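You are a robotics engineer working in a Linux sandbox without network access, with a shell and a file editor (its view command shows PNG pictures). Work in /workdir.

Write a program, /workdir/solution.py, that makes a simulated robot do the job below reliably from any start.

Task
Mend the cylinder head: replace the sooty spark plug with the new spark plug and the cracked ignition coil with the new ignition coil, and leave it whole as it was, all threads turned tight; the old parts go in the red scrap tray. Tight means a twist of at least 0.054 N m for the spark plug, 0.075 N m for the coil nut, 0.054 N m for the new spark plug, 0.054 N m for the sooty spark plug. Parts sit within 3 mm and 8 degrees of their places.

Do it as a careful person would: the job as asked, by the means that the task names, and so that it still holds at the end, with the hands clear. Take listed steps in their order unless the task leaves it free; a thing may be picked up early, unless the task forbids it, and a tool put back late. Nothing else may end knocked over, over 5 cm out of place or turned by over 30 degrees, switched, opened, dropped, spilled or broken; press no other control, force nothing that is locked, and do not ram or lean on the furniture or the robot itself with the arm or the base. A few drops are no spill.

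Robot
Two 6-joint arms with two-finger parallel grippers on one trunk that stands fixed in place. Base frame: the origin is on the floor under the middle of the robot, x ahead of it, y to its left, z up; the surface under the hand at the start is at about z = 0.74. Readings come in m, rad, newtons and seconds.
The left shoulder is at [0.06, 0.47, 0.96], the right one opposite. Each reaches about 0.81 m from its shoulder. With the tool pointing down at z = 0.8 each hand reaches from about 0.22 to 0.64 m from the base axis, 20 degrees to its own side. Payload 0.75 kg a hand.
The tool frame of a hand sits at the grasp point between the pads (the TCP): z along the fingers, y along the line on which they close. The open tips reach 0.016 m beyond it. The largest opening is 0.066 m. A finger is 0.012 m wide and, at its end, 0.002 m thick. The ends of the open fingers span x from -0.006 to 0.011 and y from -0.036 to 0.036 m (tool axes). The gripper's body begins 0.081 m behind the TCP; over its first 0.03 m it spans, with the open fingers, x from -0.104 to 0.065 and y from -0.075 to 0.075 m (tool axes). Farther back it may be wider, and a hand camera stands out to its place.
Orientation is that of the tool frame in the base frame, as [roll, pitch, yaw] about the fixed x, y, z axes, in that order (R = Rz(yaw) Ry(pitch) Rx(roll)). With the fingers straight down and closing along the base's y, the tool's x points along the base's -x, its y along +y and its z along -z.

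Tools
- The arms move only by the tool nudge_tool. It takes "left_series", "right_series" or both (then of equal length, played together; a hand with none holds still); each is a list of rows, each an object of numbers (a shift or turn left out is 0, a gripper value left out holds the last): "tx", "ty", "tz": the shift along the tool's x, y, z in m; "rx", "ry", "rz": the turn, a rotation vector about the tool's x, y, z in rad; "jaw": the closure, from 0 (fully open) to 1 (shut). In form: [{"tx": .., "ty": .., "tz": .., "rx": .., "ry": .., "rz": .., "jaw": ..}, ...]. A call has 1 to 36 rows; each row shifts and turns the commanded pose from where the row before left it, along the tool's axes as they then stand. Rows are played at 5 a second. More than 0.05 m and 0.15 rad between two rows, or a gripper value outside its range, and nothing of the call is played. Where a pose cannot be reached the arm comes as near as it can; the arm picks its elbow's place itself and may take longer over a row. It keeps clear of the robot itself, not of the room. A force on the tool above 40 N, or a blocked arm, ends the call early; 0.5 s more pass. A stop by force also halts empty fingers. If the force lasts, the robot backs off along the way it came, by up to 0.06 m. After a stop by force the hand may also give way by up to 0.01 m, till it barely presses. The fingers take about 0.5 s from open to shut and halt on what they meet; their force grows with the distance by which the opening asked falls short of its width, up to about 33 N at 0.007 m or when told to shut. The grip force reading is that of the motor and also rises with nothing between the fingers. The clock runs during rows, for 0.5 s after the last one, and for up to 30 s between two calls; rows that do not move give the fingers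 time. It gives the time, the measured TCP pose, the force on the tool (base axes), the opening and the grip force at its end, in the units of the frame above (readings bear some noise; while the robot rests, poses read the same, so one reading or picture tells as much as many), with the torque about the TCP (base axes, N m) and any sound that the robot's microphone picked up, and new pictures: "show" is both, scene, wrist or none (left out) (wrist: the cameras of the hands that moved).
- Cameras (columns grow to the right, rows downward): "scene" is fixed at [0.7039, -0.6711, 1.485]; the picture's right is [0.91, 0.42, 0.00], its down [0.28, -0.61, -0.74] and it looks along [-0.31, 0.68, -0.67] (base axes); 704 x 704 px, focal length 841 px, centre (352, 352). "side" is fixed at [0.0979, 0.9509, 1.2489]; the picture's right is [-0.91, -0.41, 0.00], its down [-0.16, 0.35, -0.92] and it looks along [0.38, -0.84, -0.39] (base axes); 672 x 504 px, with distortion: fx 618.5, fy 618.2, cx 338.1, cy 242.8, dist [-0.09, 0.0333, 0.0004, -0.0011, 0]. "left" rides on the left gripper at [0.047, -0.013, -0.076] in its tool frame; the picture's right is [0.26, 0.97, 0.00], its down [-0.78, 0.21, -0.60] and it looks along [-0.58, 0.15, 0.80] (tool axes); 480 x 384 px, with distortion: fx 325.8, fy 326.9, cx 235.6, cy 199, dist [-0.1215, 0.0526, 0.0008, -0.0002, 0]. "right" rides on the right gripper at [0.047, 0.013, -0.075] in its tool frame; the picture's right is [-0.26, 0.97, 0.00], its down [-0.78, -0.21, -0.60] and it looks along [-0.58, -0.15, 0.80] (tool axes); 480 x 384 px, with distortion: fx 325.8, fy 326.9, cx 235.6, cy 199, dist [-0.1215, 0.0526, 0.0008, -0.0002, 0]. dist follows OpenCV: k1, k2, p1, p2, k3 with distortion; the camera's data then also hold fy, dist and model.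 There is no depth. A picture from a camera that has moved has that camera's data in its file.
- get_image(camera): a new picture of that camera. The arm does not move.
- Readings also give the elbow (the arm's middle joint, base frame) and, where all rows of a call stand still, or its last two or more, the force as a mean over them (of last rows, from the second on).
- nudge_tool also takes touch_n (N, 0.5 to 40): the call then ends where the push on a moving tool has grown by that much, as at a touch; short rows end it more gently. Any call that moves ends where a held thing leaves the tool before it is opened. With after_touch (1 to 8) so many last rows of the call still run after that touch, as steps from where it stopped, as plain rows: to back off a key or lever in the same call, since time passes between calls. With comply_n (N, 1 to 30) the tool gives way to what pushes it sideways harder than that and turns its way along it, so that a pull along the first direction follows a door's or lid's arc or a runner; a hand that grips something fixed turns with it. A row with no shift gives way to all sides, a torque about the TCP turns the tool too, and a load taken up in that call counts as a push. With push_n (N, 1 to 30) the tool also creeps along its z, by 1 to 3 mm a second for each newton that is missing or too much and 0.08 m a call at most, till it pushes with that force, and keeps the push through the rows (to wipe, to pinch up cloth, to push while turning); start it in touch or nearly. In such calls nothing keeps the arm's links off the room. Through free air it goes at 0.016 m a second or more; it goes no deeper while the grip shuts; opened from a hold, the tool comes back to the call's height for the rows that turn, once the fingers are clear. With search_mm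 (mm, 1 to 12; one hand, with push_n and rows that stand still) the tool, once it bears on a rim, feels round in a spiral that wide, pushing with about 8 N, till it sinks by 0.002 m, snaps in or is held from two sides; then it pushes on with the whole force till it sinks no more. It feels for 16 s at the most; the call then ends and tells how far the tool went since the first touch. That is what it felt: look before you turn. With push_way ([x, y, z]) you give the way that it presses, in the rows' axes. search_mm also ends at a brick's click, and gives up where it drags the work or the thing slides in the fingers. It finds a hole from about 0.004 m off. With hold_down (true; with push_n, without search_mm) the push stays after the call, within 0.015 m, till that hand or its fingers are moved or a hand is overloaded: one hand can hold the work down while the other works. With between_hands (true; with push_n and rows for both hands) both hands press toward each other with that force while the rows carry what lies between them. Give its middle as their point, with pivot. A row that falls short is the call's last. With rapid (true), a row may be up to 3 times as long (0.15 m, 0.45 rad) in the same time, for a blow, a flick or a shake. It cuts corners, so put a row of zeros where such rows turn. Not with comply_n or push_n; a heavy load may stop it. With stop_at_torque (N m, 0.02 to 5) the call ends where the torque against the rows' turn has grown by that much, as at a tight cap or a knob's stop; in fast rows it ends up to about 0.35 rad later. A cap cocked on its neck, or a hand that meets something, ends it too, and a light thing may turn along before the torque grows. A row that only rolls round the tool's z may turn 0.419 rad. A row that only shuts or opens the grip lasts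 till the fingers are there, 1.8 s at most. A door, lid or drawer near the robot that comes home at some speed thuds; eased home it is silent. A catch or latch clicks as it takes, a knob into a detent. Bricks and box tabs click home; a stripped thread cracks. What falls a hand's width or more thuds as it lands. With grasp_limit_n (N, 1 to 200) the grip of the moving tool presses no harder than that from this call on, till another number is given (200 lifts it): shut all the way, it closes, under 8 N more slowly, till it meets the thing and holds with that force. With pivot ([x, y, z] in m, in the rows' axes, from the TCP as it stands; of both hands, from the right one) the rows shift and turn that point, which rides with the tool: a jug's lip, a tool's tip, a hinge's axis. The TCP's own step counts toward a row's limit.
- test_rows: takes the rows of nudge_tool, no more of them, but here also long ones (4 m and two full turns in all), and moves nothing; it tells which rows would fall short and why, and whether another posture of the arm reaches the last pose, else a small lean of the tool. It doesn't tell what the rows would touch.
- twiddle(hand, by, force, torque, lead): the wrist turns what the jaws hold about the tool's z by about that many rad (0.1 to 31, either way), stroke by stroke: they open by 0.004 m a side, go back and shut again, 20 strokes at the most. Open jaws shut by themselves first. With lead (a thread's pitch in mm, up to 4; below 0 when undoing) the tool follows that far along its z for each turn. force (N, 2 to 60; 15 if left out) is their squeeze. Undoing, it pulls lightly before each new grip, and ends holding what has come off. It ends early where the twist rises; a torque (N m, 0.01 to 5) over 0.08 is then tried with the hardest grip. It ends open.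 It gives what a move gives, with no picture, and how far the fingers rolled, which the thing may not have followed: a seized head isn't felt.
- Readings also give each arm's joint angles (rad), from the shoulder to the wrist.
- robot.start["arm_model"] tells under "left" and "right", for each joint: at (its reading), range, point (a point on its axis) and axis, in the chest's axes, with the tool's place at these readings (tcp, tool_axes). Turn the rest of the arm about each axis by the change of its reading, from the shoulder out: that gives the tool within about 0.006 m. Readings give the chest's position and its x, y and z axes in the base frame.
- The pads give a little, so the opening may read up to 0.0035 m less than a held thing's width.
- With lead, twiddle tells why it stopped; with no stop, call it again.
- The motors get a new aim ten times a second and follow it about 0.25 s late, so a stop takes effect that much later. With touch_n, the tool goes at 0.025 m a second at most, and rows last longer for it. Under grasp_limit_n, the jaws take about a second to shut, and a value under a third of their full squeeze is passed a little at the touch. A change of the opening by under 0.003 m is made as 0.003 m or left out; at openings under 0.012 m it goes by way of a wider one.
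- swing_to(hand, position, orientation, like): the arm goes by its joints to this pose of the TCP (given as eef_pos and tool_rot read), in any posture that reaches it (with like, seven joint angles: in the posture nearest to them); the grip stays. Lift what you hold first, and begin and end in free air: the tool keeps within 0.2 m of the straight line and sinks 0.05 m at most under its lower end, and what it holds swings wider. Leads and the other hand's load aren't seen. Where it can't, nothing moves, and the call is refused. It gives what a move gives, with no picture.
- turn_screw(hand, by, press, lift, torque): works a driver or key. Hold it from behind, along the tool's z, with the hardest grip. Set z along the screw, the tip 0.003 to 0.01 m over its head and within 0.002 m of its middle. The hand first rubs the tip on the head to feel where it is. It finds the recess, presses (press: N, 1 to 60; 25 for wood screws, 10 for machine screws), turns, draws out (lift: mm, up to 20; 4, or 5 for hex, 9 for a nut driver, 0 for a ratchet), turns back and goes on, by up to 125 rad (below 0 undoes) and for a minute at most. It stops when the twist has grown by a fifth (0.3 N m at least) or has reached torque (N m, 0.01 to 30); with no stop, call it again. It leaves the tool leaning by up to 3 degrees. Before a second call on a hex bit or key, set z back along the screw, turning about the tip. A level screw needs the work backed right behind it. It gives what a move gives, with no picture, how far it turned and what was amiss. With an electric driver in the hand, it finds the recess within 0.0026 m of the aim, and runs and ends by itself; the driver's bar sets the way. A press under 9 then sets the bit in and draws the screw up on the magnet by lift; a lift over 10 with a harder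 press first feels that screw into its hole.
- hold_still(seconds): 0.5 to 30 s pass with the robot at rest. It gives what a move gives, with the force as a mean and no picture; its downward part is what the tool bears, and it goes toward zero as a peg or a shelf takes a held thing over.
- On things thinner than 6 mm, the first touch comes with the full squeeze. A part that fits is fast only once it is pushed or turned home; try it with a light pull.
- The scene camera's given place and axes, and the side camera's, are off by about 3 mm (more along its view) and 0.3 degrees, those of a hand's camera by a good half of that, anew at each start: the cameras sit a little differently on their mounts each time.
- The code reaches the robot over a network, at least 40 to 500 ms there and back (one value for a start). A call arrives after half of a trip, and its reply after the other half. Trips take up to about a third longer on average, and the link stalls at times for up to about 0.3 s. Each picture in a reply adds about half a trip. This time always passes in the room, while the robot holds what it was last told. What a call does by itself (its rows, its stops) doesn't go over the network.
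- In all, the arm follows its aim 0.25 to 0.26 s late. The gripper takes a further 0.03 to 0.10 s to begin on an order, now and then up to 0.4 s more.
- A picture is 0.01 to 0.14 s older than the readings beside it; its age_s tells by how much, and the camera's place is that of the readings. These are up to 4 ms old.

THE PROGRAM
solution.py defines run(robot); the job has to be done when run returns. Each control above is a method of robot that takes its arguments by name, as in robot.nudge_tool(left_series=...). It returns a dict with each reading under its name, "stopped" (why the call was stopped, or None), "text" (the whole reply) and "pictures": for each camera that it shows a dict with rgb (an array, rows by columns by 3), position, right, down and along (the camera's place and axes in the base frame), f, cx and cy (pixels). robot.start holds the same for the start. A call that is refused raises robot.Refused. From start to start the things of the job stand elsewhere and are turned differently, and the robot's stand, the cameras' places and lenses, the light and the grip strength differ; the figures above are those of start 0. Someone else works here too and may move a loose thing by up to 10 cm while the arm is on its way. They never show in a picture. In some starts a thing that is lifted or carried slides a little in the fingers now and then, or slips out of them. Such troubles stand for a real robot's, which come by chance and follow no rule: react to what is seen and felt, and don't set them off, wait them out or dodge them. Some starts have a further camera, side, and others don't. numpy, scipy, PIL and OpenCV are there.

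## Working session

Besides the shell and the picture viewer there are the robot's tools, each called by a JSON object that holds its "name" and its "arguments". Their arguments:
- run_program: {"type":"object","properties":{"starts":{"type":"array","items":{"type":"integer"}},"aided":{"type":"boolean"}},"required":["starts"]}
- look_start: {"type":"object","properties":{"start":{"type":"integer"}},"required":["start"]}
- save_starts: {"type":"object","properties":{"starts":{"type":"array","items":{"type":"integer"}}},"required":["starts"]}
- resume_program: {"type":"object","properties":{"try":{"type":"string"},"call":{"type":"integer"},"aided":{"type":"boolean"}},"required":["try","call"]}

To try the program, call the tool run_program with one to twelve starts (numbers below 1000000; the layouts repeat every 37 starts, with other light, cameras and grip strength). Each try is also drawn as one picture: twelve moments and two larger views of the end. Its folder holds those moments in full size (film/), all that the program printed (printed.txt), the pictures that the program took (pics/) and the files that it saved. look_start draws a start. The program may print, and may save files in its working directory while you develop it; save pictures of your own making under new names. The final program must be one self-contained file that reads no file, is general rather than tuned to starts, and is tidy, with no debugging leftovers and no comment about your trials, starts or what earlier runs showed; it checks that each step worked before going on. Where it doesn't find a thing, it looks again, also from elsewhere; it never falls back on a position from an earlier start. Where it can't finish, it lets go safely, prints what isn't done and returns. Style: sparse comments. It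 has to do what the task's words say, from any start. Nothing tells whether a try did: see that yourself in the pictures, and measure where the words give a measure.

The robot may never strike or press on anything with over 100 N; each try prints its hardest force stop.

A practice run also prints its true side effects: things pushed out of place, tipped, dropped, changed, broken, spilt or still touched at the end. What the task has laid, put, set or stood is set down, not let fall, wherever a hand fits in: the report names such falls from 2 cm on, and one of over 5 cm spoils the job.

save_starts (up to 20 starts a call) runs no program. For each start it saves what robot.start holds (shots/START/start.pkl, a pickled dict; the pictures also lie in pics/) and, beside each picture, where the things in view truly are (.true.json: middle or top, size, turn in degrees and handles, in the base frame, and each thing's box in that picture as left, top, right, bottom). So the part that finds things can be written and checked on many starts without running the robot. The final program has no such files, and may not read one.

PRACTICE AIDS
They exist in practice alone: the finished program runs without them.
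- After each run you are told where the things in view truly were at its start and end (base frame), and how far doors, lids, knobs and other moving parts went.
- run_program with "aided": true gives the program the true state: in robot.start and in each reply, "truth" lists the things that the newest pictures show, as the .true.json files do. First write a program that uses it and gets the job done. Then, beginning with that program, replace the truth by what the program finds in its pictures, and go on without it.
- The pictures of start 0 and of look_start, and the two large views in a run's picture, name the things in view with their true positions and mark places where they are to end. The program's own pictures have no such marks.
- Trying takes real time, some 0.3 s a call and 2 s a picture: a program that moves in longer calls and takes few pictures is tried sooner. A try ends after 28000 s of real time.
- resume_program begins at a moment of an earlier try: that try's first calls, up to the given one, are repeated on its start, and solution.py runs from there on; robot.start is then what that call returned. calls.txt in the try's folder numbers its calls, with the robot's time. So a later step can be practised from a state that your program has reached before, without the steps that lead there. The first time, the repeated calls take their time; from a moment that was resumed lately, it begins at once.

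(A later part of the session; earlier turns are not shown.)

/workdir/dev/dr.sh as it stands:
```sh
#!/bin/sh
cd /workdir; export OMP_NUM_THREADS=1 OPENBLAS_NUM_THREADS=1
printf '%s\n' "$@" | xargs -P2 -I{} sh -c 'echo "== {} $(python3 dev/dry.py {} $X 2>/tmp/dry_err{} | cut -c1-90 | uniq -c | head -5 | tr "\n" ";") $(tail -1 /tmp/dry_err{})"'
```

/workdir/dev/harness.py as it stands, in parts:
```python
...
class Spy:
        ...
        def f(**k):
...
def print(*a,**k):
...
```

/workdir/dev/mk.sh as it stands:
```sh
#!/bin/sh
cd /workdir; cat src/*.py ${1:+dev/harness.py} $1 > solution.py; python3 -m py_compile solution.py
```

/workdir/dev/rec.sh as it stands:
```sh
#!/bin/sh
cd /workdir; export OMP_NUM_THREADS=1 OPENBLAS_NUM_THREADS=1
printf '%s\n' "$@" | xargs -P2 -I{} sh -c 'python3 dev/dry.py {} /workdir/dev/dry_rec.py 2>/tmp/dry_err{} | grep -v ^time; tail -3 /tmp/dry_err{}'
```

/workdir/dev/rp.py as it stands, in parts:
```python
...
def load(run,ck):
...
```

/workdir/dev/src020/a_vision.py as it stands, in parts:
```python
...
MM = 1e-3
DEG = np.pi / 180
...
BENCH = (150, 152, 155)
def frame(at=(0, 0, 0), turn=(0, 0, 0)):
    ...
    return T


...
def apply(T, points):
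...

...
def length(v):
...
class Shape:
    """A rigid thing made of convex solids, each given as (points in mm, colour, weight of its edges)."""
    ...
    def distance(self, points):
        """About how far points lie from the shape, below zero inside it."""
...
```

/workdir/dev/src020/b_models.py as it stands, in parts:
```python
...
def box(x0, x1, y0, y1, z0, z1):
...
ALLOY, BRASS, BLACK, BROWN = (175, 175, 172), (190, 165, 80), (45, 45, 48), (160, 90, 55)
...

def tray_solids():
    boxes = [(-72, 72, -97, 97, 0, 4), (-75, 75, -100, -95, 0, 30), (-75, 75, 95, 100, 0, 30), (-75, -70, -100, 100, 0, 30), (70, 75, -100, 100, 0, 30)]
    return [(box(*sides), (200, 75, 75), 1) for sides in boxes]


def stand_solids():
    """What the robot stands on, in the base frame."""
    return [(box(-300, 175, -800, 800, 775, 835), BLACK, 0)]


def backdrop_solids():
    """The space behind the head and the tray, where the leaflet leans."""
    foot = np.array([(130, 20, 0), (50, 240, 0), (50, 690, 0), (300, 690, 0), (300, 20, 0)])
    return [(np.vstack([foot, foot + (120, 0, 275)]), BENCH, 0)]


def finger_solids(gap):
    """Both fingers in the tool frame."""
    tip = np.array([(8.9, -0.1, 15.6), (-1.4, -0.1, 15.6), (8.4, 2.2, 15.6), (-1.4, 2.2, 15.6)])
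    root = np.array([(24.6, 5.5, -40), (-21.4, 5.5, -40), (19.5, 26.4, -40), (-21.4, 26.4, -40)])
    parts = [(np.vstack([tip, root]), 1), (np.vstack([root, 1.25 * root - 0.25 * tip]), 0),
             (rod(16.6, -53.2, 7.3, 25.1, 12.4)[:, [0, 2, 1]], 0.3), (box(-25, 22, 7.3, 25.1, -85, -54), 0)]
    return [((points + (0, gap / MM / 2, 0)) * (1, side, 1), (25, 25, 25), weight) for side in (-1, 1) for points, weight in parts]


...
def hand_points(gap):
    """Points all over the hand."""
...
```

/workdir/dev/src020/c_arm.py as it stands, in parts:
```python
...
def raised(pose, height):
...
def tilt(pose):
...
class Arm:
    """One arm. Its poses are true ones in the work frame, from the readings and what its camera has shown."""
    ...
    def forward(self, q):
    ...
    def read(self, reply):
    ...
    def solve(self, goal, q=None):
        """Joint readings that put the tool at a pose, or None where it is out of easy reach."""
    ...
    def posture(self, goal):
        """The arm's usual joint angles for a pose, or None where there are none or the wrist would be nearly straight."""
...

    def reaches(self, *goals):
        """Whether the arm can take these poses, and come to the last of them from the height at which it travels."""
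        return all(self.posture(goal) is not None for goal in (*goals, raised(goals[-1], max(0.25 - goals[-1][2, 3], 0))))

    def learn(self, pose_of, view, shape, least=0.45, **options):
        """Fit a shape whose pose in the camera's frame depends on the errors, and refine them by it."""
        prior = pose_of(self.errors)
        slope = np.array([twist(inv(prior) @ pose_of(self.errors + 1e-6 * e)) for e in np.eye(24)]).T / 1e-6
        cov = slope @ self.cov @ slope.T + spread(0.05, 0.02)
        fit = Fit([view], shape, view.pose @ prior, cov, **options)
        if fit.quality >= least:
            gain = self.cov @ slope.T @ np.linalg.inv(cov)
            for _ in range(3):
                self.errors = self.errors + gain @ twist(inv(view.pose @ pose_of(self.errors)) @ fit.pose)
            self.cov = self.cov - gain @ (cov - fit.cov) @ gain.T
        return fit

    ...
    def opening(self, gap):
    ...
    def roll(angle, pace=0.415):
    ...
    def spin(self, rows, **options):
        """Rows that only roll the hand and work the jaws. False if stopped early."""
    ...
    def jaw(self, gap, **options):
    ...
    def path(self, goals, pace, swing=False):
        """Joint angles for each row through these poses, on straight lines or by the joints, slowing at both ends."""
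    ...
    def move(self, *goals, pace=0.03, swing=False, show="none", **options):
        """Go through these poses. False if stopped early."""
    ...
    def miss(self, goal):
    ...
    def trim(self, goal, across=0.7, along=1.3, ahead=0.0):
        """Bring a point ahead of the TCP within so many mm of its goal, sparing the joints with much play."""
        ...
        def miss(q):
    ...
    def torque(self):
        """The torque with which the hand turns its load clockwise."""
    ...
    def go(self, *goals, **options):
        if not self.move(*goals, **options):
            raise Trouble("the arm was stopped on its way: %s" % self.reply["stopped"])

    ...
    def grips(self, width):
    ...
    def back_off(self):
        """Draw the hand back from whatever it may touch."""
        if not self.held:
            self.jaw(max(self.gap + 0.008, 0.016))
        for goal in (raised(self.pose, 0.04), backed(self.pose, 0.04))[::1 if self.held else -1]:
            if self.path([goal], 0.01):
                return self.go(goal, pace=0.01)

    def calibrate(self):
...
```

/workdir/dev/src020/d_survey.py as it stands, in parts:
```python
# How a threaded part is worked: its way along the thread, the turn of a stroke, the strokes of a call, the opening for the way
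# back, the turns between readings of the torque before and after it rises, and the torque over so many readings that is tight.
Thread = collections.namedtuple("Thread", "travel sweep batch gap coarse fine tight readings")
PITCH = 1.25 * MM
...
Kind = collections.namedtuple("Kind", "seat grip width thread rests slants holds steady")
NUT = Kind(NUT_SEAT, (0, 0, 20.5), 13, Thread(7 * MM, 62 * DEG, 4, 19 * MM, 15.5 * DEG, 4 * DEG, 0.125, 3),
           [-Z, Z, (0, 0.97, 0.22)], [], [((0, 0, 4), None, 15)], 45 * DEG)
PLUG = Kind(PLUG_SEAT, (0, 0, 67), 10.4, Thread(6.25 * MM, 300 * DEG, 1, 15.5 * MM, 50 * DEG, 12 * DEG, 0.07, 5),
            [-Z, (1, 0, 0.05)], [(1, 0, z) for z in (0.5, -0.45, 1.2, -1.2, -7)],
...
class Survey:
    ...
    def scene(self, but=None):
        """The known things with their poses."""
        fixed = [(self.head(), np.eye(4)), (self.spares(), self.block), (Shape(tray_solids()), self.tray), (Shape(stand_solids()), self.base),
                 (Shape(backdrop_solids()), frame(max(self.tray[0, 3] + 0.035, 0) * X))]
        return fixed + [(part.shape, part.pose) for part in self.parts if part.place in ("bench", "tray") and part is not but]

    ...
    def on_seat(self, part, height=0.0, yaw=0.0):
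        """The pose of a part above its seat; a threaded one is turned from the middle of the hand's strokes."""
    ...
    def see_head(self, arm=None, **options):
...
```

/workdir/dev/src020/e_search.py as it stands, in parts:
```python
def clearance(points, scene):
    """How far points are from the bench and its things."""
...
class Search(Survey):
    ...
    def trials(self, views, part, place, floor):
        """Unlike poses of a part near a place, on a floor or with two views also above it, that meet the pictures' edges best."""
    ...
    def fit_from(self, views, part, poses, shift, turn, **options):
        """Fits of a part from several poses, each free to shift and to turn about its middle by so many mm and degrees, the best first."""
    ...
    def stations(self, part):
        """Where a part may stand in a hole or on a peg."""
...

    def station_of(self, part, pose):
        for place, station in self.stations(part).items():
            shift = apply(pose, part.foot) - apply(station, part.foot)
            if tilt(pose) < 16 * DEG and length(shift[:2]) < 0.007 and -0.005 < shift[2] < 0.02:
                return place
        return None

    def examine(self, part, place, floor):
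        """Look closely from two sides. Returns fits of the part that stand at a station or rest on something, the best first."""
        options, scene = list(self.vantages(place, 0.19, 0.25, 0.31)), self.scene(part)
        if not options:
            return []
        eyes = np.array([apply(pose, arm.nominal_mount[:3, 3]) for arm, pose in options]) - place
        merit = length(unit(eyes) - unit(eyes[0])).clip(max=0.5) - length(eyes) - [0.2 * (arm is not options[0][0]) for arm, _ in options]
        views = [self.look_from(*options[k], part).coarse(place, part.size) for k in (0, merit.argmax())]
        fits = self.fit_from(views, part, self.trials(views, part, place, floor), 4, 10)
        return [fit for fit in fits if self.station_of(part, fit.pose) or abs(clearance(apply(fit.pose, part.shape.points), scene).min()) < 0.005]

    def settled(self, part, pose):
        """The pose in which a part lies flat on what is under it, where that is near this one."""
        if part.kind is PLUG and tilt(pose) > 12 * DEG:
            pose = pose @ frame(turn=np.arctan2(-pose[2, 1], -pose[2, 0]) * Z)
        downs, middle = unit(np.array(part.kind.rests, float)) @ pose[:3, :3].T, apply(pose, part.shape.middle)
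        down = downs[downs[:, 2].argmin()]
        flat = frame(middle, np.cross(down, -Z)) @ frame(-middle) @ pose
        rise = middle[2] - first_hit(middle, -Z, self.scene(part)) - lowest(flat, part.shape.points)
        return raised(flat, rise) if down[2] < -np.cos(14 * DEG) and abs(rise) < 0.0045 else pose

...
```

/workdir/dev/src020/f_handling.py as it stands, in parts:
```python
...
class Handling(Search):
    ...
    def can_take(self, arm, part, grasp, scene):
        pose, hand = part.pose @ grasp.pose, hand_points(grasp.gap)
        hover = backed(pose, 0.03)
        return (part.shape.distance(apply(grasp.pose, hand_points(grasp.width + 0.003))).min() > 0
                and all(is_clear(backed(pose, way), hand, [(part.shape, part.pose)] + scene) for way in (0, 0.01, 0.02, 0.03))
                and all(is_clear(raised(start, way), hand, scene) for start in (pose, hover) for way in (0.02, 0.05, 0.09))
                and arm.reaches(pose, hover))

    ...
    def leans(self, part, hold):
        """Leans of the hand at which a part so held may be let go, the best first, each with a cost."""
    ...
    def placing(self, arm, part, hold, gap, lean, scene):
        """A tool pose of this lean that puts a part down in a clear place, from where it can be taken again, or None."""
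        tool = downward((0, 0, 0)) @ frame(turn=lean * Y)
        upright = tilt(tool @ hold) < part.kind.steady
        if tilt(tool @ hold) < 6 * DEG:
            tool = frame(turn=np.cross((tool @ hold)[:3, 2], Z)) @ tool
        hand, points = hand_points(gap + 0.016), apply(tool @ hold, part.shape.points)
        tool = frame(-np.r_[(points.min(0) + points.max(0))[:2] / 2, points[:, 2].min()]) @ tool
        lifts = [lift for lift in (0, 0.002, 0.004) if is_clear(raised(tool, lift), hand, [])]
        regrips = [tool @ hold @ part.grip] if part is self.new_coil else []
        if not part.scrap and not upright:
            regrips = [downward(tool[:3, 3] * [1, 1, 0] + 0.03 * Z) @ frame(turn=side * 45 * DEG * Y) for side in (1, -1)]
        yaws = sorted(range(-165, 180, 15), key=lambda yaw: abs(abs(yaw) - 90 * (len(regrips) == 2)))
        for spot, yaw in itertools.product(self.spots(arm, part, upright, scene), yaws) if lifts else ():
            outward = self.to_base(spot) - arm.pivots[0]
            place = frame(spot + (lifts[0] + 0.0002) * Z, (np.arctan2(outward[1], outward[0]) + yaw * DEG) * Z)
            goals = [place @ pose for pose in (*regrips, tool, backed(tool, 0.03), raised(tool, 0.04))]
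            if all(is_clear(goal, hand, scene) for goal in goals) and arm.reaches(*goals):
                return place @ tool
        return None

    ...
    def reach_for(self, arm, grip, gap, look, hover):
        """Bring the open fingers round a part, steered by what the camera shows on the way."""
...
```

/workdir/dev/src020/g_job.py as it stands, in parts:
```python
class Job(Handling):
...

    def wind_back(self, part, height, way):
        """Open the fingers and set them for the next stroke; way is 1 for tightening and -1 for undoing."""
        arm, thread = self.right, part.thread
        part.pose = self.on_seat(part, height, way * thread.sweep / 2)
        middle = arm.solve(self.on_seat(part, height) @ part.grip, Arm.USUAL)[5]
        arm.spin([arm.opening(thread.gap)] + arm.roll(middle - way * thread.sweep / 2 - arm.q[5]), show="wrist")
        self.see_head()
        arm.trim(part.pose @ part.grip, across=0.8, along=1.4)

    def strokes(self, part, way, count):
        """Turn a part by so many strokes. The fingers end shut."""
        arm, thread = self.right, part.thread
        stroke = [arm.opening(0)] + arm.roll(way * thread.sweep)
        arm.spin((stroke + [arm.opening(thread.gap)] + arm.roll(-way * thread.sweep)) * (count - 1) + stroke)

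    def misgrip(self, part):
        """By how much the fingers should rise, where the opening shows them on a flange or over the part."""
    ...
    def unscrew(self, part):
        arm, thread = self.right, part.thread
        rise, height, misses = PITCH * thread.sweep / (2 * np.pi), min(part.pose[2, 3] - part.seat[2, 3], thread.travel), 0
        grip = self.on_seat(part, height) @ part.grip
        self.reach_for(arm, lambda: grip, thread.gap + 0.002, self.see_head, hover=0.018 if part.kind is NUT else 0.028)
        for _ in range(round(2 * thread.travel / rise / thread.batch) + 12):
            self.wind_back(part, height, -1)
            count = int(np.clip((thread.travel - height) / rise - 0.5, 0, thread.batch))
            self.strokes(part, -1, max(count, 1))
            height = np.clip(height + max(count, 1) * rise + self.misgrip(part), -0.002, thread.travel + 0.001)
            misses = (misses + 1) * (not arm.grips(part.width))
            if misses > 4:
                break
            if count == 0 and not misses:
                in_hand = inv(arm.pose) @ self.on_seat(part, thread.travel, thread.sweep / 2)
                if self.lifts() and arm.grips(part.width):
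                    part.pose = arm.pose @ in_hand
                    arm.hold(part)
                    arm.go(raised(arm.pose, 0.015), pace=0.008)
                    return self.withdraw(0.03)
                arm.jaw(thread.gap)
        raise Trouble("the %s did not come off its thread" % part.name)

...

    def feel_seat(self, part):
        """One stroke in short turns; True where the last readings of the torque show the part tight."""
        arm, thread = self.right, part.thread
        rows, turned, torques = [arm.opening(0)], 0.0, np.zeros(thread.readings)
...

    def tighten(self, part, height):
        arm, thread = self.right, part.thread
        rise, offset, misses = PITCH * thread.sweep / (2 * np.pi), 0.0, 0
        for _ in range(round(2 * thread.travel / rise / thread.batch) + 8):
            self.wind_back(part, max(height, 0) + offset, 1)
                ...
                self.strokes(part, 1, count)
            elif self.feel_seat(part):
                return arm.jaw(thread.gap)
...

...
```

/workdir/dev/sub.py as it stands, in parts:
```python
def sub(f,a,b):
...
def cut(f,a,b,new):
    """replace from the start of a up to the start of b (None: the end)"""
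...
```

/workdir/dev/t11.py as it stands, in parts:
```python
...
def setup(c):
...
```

```bash
cd /workdir; cat > /tmp/e1.py <<'EOF'
exec(open('/workdir/dev/sub.py').read())
# thread parameters
sub('d_survey.py','''# back, the turns between readings of the torque before and after it rises, and the torque over so many readings that is tight.
Thread = collections.namedtuple("Thread", "travel sweep batch gap coarse fine tight readings")''',
'''# back, the height from which the fingers come down on it, the turns between readings of the torque before and after it rises,
# and the mean torque over so many readings that is tight.
Thread = collections.namedtuple("Thread", "travel sweep batch gap hover coarse fine tight readings")''')
sub('d_survey.py','4, 19 * MM, 15.5 * DEG','4, 19 * MM, 18 * MM, 15.5 * DEG')
sub('d_survey.py','1, 15.5 * MM, 50 * DEG, 12 * DEG, 0.07, 5)','1, 15.5 * MM, 28 * MM, 50 * DEG, 12 * DEG, 0.075, 4)')
cut('g_job.py','    def wind_back(','    def strokes(','''    def wind_back(self, part, height, way):
        """Open the fingers and set them for the next stroke; way is 1 for tightening and -1 for undoing."""
        arm, thread = self.right, part.thread
        part.pose = self.on_seat(part, height, way * thread.sweep / 2)
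        grip = part.pose @ part.grip
        first = arm.solve(self.on_seat(part, height) @ part.grip, Arm.USUAL)[5] - way * thread.sweep / 2
        astray = arm.gap < 0.002 or length(arm.miss(grip)[:2]) > 0.0045
        if astray or not arm.spin([arm.opening(thread.gap)] + arm.roll(first - arm.q[5]), show="wrist"):
            arm.jaw(thread.gap + 0.004)
            arm.go(raised(arm.pose, thread.hover), pace=0.008)
            arm.spin(arm.roll(first - arm.q[5]) or [{}])
            return self.reach_for(arm, lambda: grip, thread.gap + 0.002, self.see_head, thread.hover)
        self.see_head()
        arm.trim(grip, across=0.8, along=1.4)

''')
sub('g_job.py','self.see_head, hover=0.018 if part.kind is NUT else 0.028)','self.see_head, thread.hover)')
cut('g_job.py','    def feel_seat(','    def tighten(','''    def feel_seat(self, part, torques):
        """One stroke in short turns, which adds to the readings of the torque; True where the last ones show the part tight."""
        arm, thread = self.right, part.thread
        rows, turned, widest = [arm.opening(0)], 0.0, 0.0
        while True:
            turn = thread.fine if max(torques[-2:]) > 0.055 else min(thread.coarse, thread.sweep - turned)
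            if turn < 1e-6 or turned > thread.sweep + 5 * thread.fine or arm.q[5] + turn > arm.limits[5, 1] - 0.03:
                return False
            arm.spin(rows + arm.roll(turn, 0.2) + [{}])
            rows, turned, widest = [], turned + turn, max(widest, arm.gap)
            if not arm.grips(part.width):
                return False
            torques.append(arm.torque())
            if np.mean(torques[-thread.readings:]) >= thread.tight and np.median(torques[-thread.readings:]) > 0.065:
                return True
            if arm.gap < widest - 0.0007:
                return False

''')
sub('g_job.py','''        rise, offset, misses = PITCH * thread.sweep / (2 * np.pi), 0.0, 0
''','''        rise, offset, misses, torques = PITCH * thread.sweep / (2 * np.pi), 0.0, 0, [0.0] * thread.readings
''')
sub('g_job.py','elif self.feel_seat(part):','elif self.feel_seat(part, torques):')
# fixed shapes
cut('b_models.py','def tray_solids():','def finger_solids(','''def tray_solids():
    boxes = [(-72, 72, -97, 97, 0, 4), (-75, 75, -100, -95, 0, 30), (-75, 75, 95, 100, 0, 30), (-75, -70, -100, 100, 0, 30), (70, 75, -100, 100, 0, 30)]
    return [(box(*sides), (200, 75, 75), 1) for sides in boxes]


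def backdrop_solids():
    """The space behind the head and the tray, where the leaflet leans."""
    foot = np.array([(130, 20, 0), (50, 240, 0), (50, 690, 0), (300, 690, 0), (300, 20, 0)])
    return [(np.vstack([foot, foot + (120, 0, 275)]), BENCH, 0)]


TRAY, BACKDROP = Shape(tray_solids()), Shape(backdrop_solids())
# What the robot stands on, in the base frame.
STAND = Shape([(box(-300, 175, -800, 800, 775, 835), BLACK, 0)])


''')
sub('d_survey.py','''(Shape(tray_solids()), self.tray), (Shape(stand_solids()), self.base),
                 (Shape(backdrop_solids()), frame(''','''(TRAY, self.tray), (STAND, self.base),
                 (BACKDROP, frame(''')
cut('c_arm.py','    def reaches(','    def learn(','''    def reaches(self, *goals, gap=OPEN):
        """Whether the arm can take these poses clear of its stand, and come to the last of them from the height at which it travels."""
        postures = (self.posture(goal) for goal in (*goals, raised(goals[-1], max(0.25 - goals[-1][2, 3], 0))))
        return all(q is not None and STAND.distance(apply(self.forward(q)[0], hand_points(gap))).min() > 0.006 for q in postures)

''')
sub('f_handling.py','and arm.reaches(pose, hover))','and arm.reaches(pose, hover, gap=grasp.gap))')
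sub('f_handling.py','and arm.reaches(*goals):','and arm.reaches(*goals, gap=gap + 0.016):')
sub('c_arm.py','''            if self.path([goal], 0.01):
                return self.go(goal, pace=0.01)
''','''            if self.path([goal], 0.01) and self.move(goal, pace=0.01):
                return
''')
sub('c_arm.py','''% self.reply["stopped"])''','''% (self.reply["stopped"] or "out of reach"))''')
cut('e_search.py','    def station_of(','    def examine(','''    def station_of(self, part, pose, lean=16 * DEG, aside=0.007):
        for place, station in self.stations(part).items():
            shift = apply(pose, part.foot) - apply(station, part.foot)
            if tilt(pose) < lean and length(shift[:2]) < aside and -0.005 < shift[2] < 0.02:
                return place
        return None

''')
cut('e_search.py','        fits = self.fit_from(views, part, self.trials(views, part, place, floor), 4, 10)','    def settled(','''        near = [station for station in self.stations(part).values() if length(apply(station, part.shape.middle) - place) < 0.03]
        standing = [raised(station, height * MM) for station in near for height in (0, 3, 6, 9)]
        fits = self.fit_from(views, part, self.trials(views, part, place, floor), 4, 10) + self.fit_from(views, part, standing, 2, 3)
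        for fit in fits:
            fit.quality *= 1.2 if self.station_of(part, fit.pose) else 1
        supports = [thing for thing in scene if thing[0] is not BACKDROP]
        return [fit for fit in fits if self.station_of(part, fit.pose, 50 * DEG, 0.009)
                or abs(clearance(apply(fit.pose, part.shape.points), supports).min()) < 0.005]

''')
sub('e_search.py','''Returns fits of the part that stand at a station or rest on something, the best first."""''','''Returns fits of the part that rest on something or, with more credit, stand at a station."""''')
EOF
python3 /tmp/e1.py && sh dev/mk.sh dev/x.py; cat dev/rp.py | head -60; grep -n "stand_solids\|tray_solids\|backdrop_solids" dev/*.py | grep -v sol017
```

```text
exec(open('/workdir/dev/lib.py').read())
import time,glob,os
class Replay:
    """returns the logged replies in order"""
    class Refused(Exception): pass
    def __init__(s,run,first=0):
        s.L={l[0]:l for l in pickle.load(open(f'/workdir/runs/{run}/log.pkl','rb'))};s.n=first
        n=run.split('start')[1].split('_')[0];p=f'/workdir/runs/{run}/start.pkl'
        s.start=pickle.load(open(p if os.path.exists(p) else f'/workdir/shots/{n}/start.pkl','rb'))
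    def __getattr__(s,n):
        def f(**k): s.n+=1;assert s.L[s.n][1]==n,(s.n,n);return s.L[s.n][3]
        return f
def load(run,ck):
    R=Replay.__new__(Replay);R.L={l[0]:l for l in pickle.load(open(f'/workdir/runs/{run}/log.pkl','rb'))}
    class U(pickle.Unpickler):
        def persistent_load(s,i): return R if i=='robot' else globals()[i]
    R.n,O,job=U(open(f'/workdir/runs/{run}/ck_{ck}.pkl','rb')).load();return job,R,O
def draw(view,fits,k=2):
    im=(255*(cv2.resize(view.rgb[...,::-1],None,fx=k,fy=k,interpolation=cv2.INTER_CUBIC)/255.)**0.7).astype(np.uint8)
    for o,pose in fits:
        off,st,_=o.match(pose,1.5)
        for u,a,s in zip(o.project(pose)[0],off,st):
            cv2.circle(im,tuple(np.round(((u+0.5)*k-0.5)*16).astype(int)),14,(0,255,0) if s>0.3 and abs(a)<0.9 else (0,0,255),-1,cv2.LINE_AA,4)
    return im
```

```bash
cd /workdir; cat dev/lib.py | head -30; cat > dev/t13.py <<'EOF'
__name__='x'
exec(open('/workdir/dev/t11.py').read())
for f in('502d','401d'):
  for c in pickle.load(open(f'/workdir/dev/cap_020_{f}.pkl','rb')):
    job,part,full=setup(c);it=iter(full)
    job.vantages=lambda *a:[(job.right,np.eye(4)),(job.right,frame((.1,0,0)))]
    job.look_from=lambda *a:next(it)
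    t=time.time();fits=sorted(job.examine(part,c['place'],c['floor']),key=lambda f:-f.quality)
    print(f,c['name'],c['place']/MM,c.get('truth'),f'{time.time()-t:.0f}s',*[f"[{apply(f.pose,part.shape.middle)/MM} t{tilt(f.pose)/DEG:.0f} q{f.quality:.2f} {job.station_of(part,f.pose)}]" for f in fits[:2]])
EOF
OMP_NUM_THREADS=1 python3 dev/t13.py 2>&1 | tail -30
```

```text
import pickle,sys
exec(''.join(open('/workdir/src/'+f).read() for f in sorted(__import__('os').listdir('/workdir/src')) if f.endswith('.py')))
np.set_printoptions(precision=3,suppress=True,linewidth=200)
class Fake:
    def __init__(s,n): s.start=pickle.load(open(f'/workdir/shots/{n}/start.pkl','rb'))
502d new spark plug [  50.341 -108.182   41.123] [{'name': 'new spark plug', 'centre': [0.435, -0.245, 0.781], 'size': [0.016, 0.015, 0.072], 'yaw': -92.0, 'tilt': 8, 'foot_top_z': [0.744, 0.818]}, {'name': 'new spark plug', 'centre': [0.435, -0.245, 0.781], 'size': [0.016, 0.015, 0.072], 'yaw': -92.0, 'tilt': 8, 'foot_top_z': [0.744, 0.818]}, {'name': 'new spark plug', 'centre': [0.435, -0.245, 0.781], 'size': [0.016, 0.015, 0.072], 'yaw': -92.0, 'tilt': 8, 'foot_top_z': [0.744, 0.818]}, {'name': 'new spark plug', 'centre': [0.435, -0.245, 0.781], 'size': [0.016, 0.015, 0.072], 'yaw': -92.0, 'tilt': 8, 'foot_top_z': [0.744, 0.818]}] 10s [[  52.577 -108.561   40.844] t9 q0.78 block] [[  52.918 -108.64    40.8  ] t7 q0.62 block]
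502d new spark plug [ 0.   0.  93.8] [{'name': 'new spark plug', 'centre': [0.383, -0.137, 0.834], 'size': [0.016, 0.015, 0.072], 'yaw': -46.0, 'tilt': 0, 'foot_top_z': [0.798, 0.87]}, {'name': 'new spark plug', 'centre': [0.383, -0.137, 0.834], 'size': [0.016, 0.015, 0.072], 'yaw': -46.0, 'tilt': 0, 'foot_top_z': [0.798, 0.87]}, {'name': 'new spark plug', 'centre': [0.383, -0.137, 0.834], 'size': [0.016, 0.015, 0.072], 'yaw': -46.0, 'tilt': 0, 'foot_top_z': [0.798, 0.87]}, {'name': 'new spark plug', 'centre': [0.383, -0.137, 0.834], 'size': [0.016, 0.015, 0.072], 'yaw': -46.0, 'tilt': 0, 'foot_top_z': [0.798, 0.87]}] 12s [[-0.144 -0.491 95.111] t1 q0.56 head] [[-0.108 -0.568 95.375] t1 q0.55 head]
401d new spark plug [  66.528 -136.6     41.137] [{'name': 'new spark plug', 'centre': [0.461, -0.267, 0.788], 'size': [0.016, 0.015, 0.072], 'yaw': -92.0, 'tilt': 35, 'foot_top_z': [0.752, 0.824]}, {'name': 'new spark plug', 'centre': [0.461, -0.267, 0.788], 'size': [0.016, 0.015, 0.072], 'yaw': -92.0, 'tilt': 35, 'foot_top_z': [0.752, 0.824]}, {'name': 'new spark plug', 'centre': [0.461, -0.267, 0.788], 'size': [0.016, 0.015, 0.072], 'yaw': -92.0, 'tilt': 35, 'foot_top_z': [0.752, 0.824]}, {'name': 'new spark plug', 'centre': [0.461, -0.267, 0.788], 'size': [0.016, 0.015, 0.072], 'yaw': -92.0, 'tilt': 35, 'foot_top_z': [0.752, 0.824]}] 8s [[  87.717 -126.774   38.225] t111 q0.25 None] [[  85.284 -115.738   39.979] t65 q0.22 None]
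```

```bash
cd /workdir; sh dev/mk.sh dev/x.py; sh dev/dr.sh 0 8 17 23 26 31; N=10 sh dev/rec.sh 31 23
```

```text
== 0       1 Done;      1 time 496.1999999999883; 
== 8       1 Done;      1 time 501.1999999999881; 
== 17       1 Done;      1 time 496.79999999998824; 
== 23       1 Done;      1 time 494.7999999999884; 
== 26       1 Done;      1 time 494.1999999999884; 
== 31       1 Done;      1 time 494.1999999999884; 
31 coil nut [0.46, -0.41] gap27 t0 R ok cpu1 sim24
31 cracked i [0.33, -0.29] gap49 t180 R ok cpu49 sim68
31 sooty spa [0.22, 0.07] gap50 t0 L ok cpu8 sim53
31 new spark [0.3, -0.42] gap83 t93 R t93 R block R ok cpu12 sim88
31 new ignit [0.33, -0.42] gap61 t68 R t0 R ok cpu4 sim57
31 coil nut [0.31, -0.35] gap70 t0 R ok cpu1 sim27
31 cracked i [0.31, -0.23] gap10 t77 FAIL s where the hands cannot take it recover cpu5 sim13
31 sooty spa [0.23, 0.1] gap26 t0 L ok cpu6 sim48
31 new spark [0.22, -0.39] gap168 t0 R ok cpu1 sim29
31 new ignit [0.36, -0.3] gap28 t180 R t68 R t0 R ok cpu9 sim101
23 coil nut [0.5, -0.21] gap7 t180 R t102 R t0 R ok cpu6 sim100
23 cracked i [0.37, 0.01] gap3 t87 L ok cpu2 sim51
23 sooty spa [0.41, -0.31] gap61 t0 R ok cpu167 sim60
23 new spark [0.39, -0.3] gap47 t0 R ok cpu1 sim24
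23 new ignit [0.49, -0.25] gap31 t180 R t68 R t0 R ok cpu6 sim91
23 coil nut [0.38, -0.38] gap102 t103 R t0 R ok cpu3 sim56
23 cracked i [0.35, -0.02] gap26 t68 L ok cpu3 sim46
23 sooty spa [0.34, 0.08] gap35 t0 L ok cpu5 sim55
23 new spark [0.39, -0.41] gap135 t0 R block R ok cpu5 sim51
23 new ignit [0.32, -0.42] gap100 t87 R t0 R ok cpu3 sim57
```

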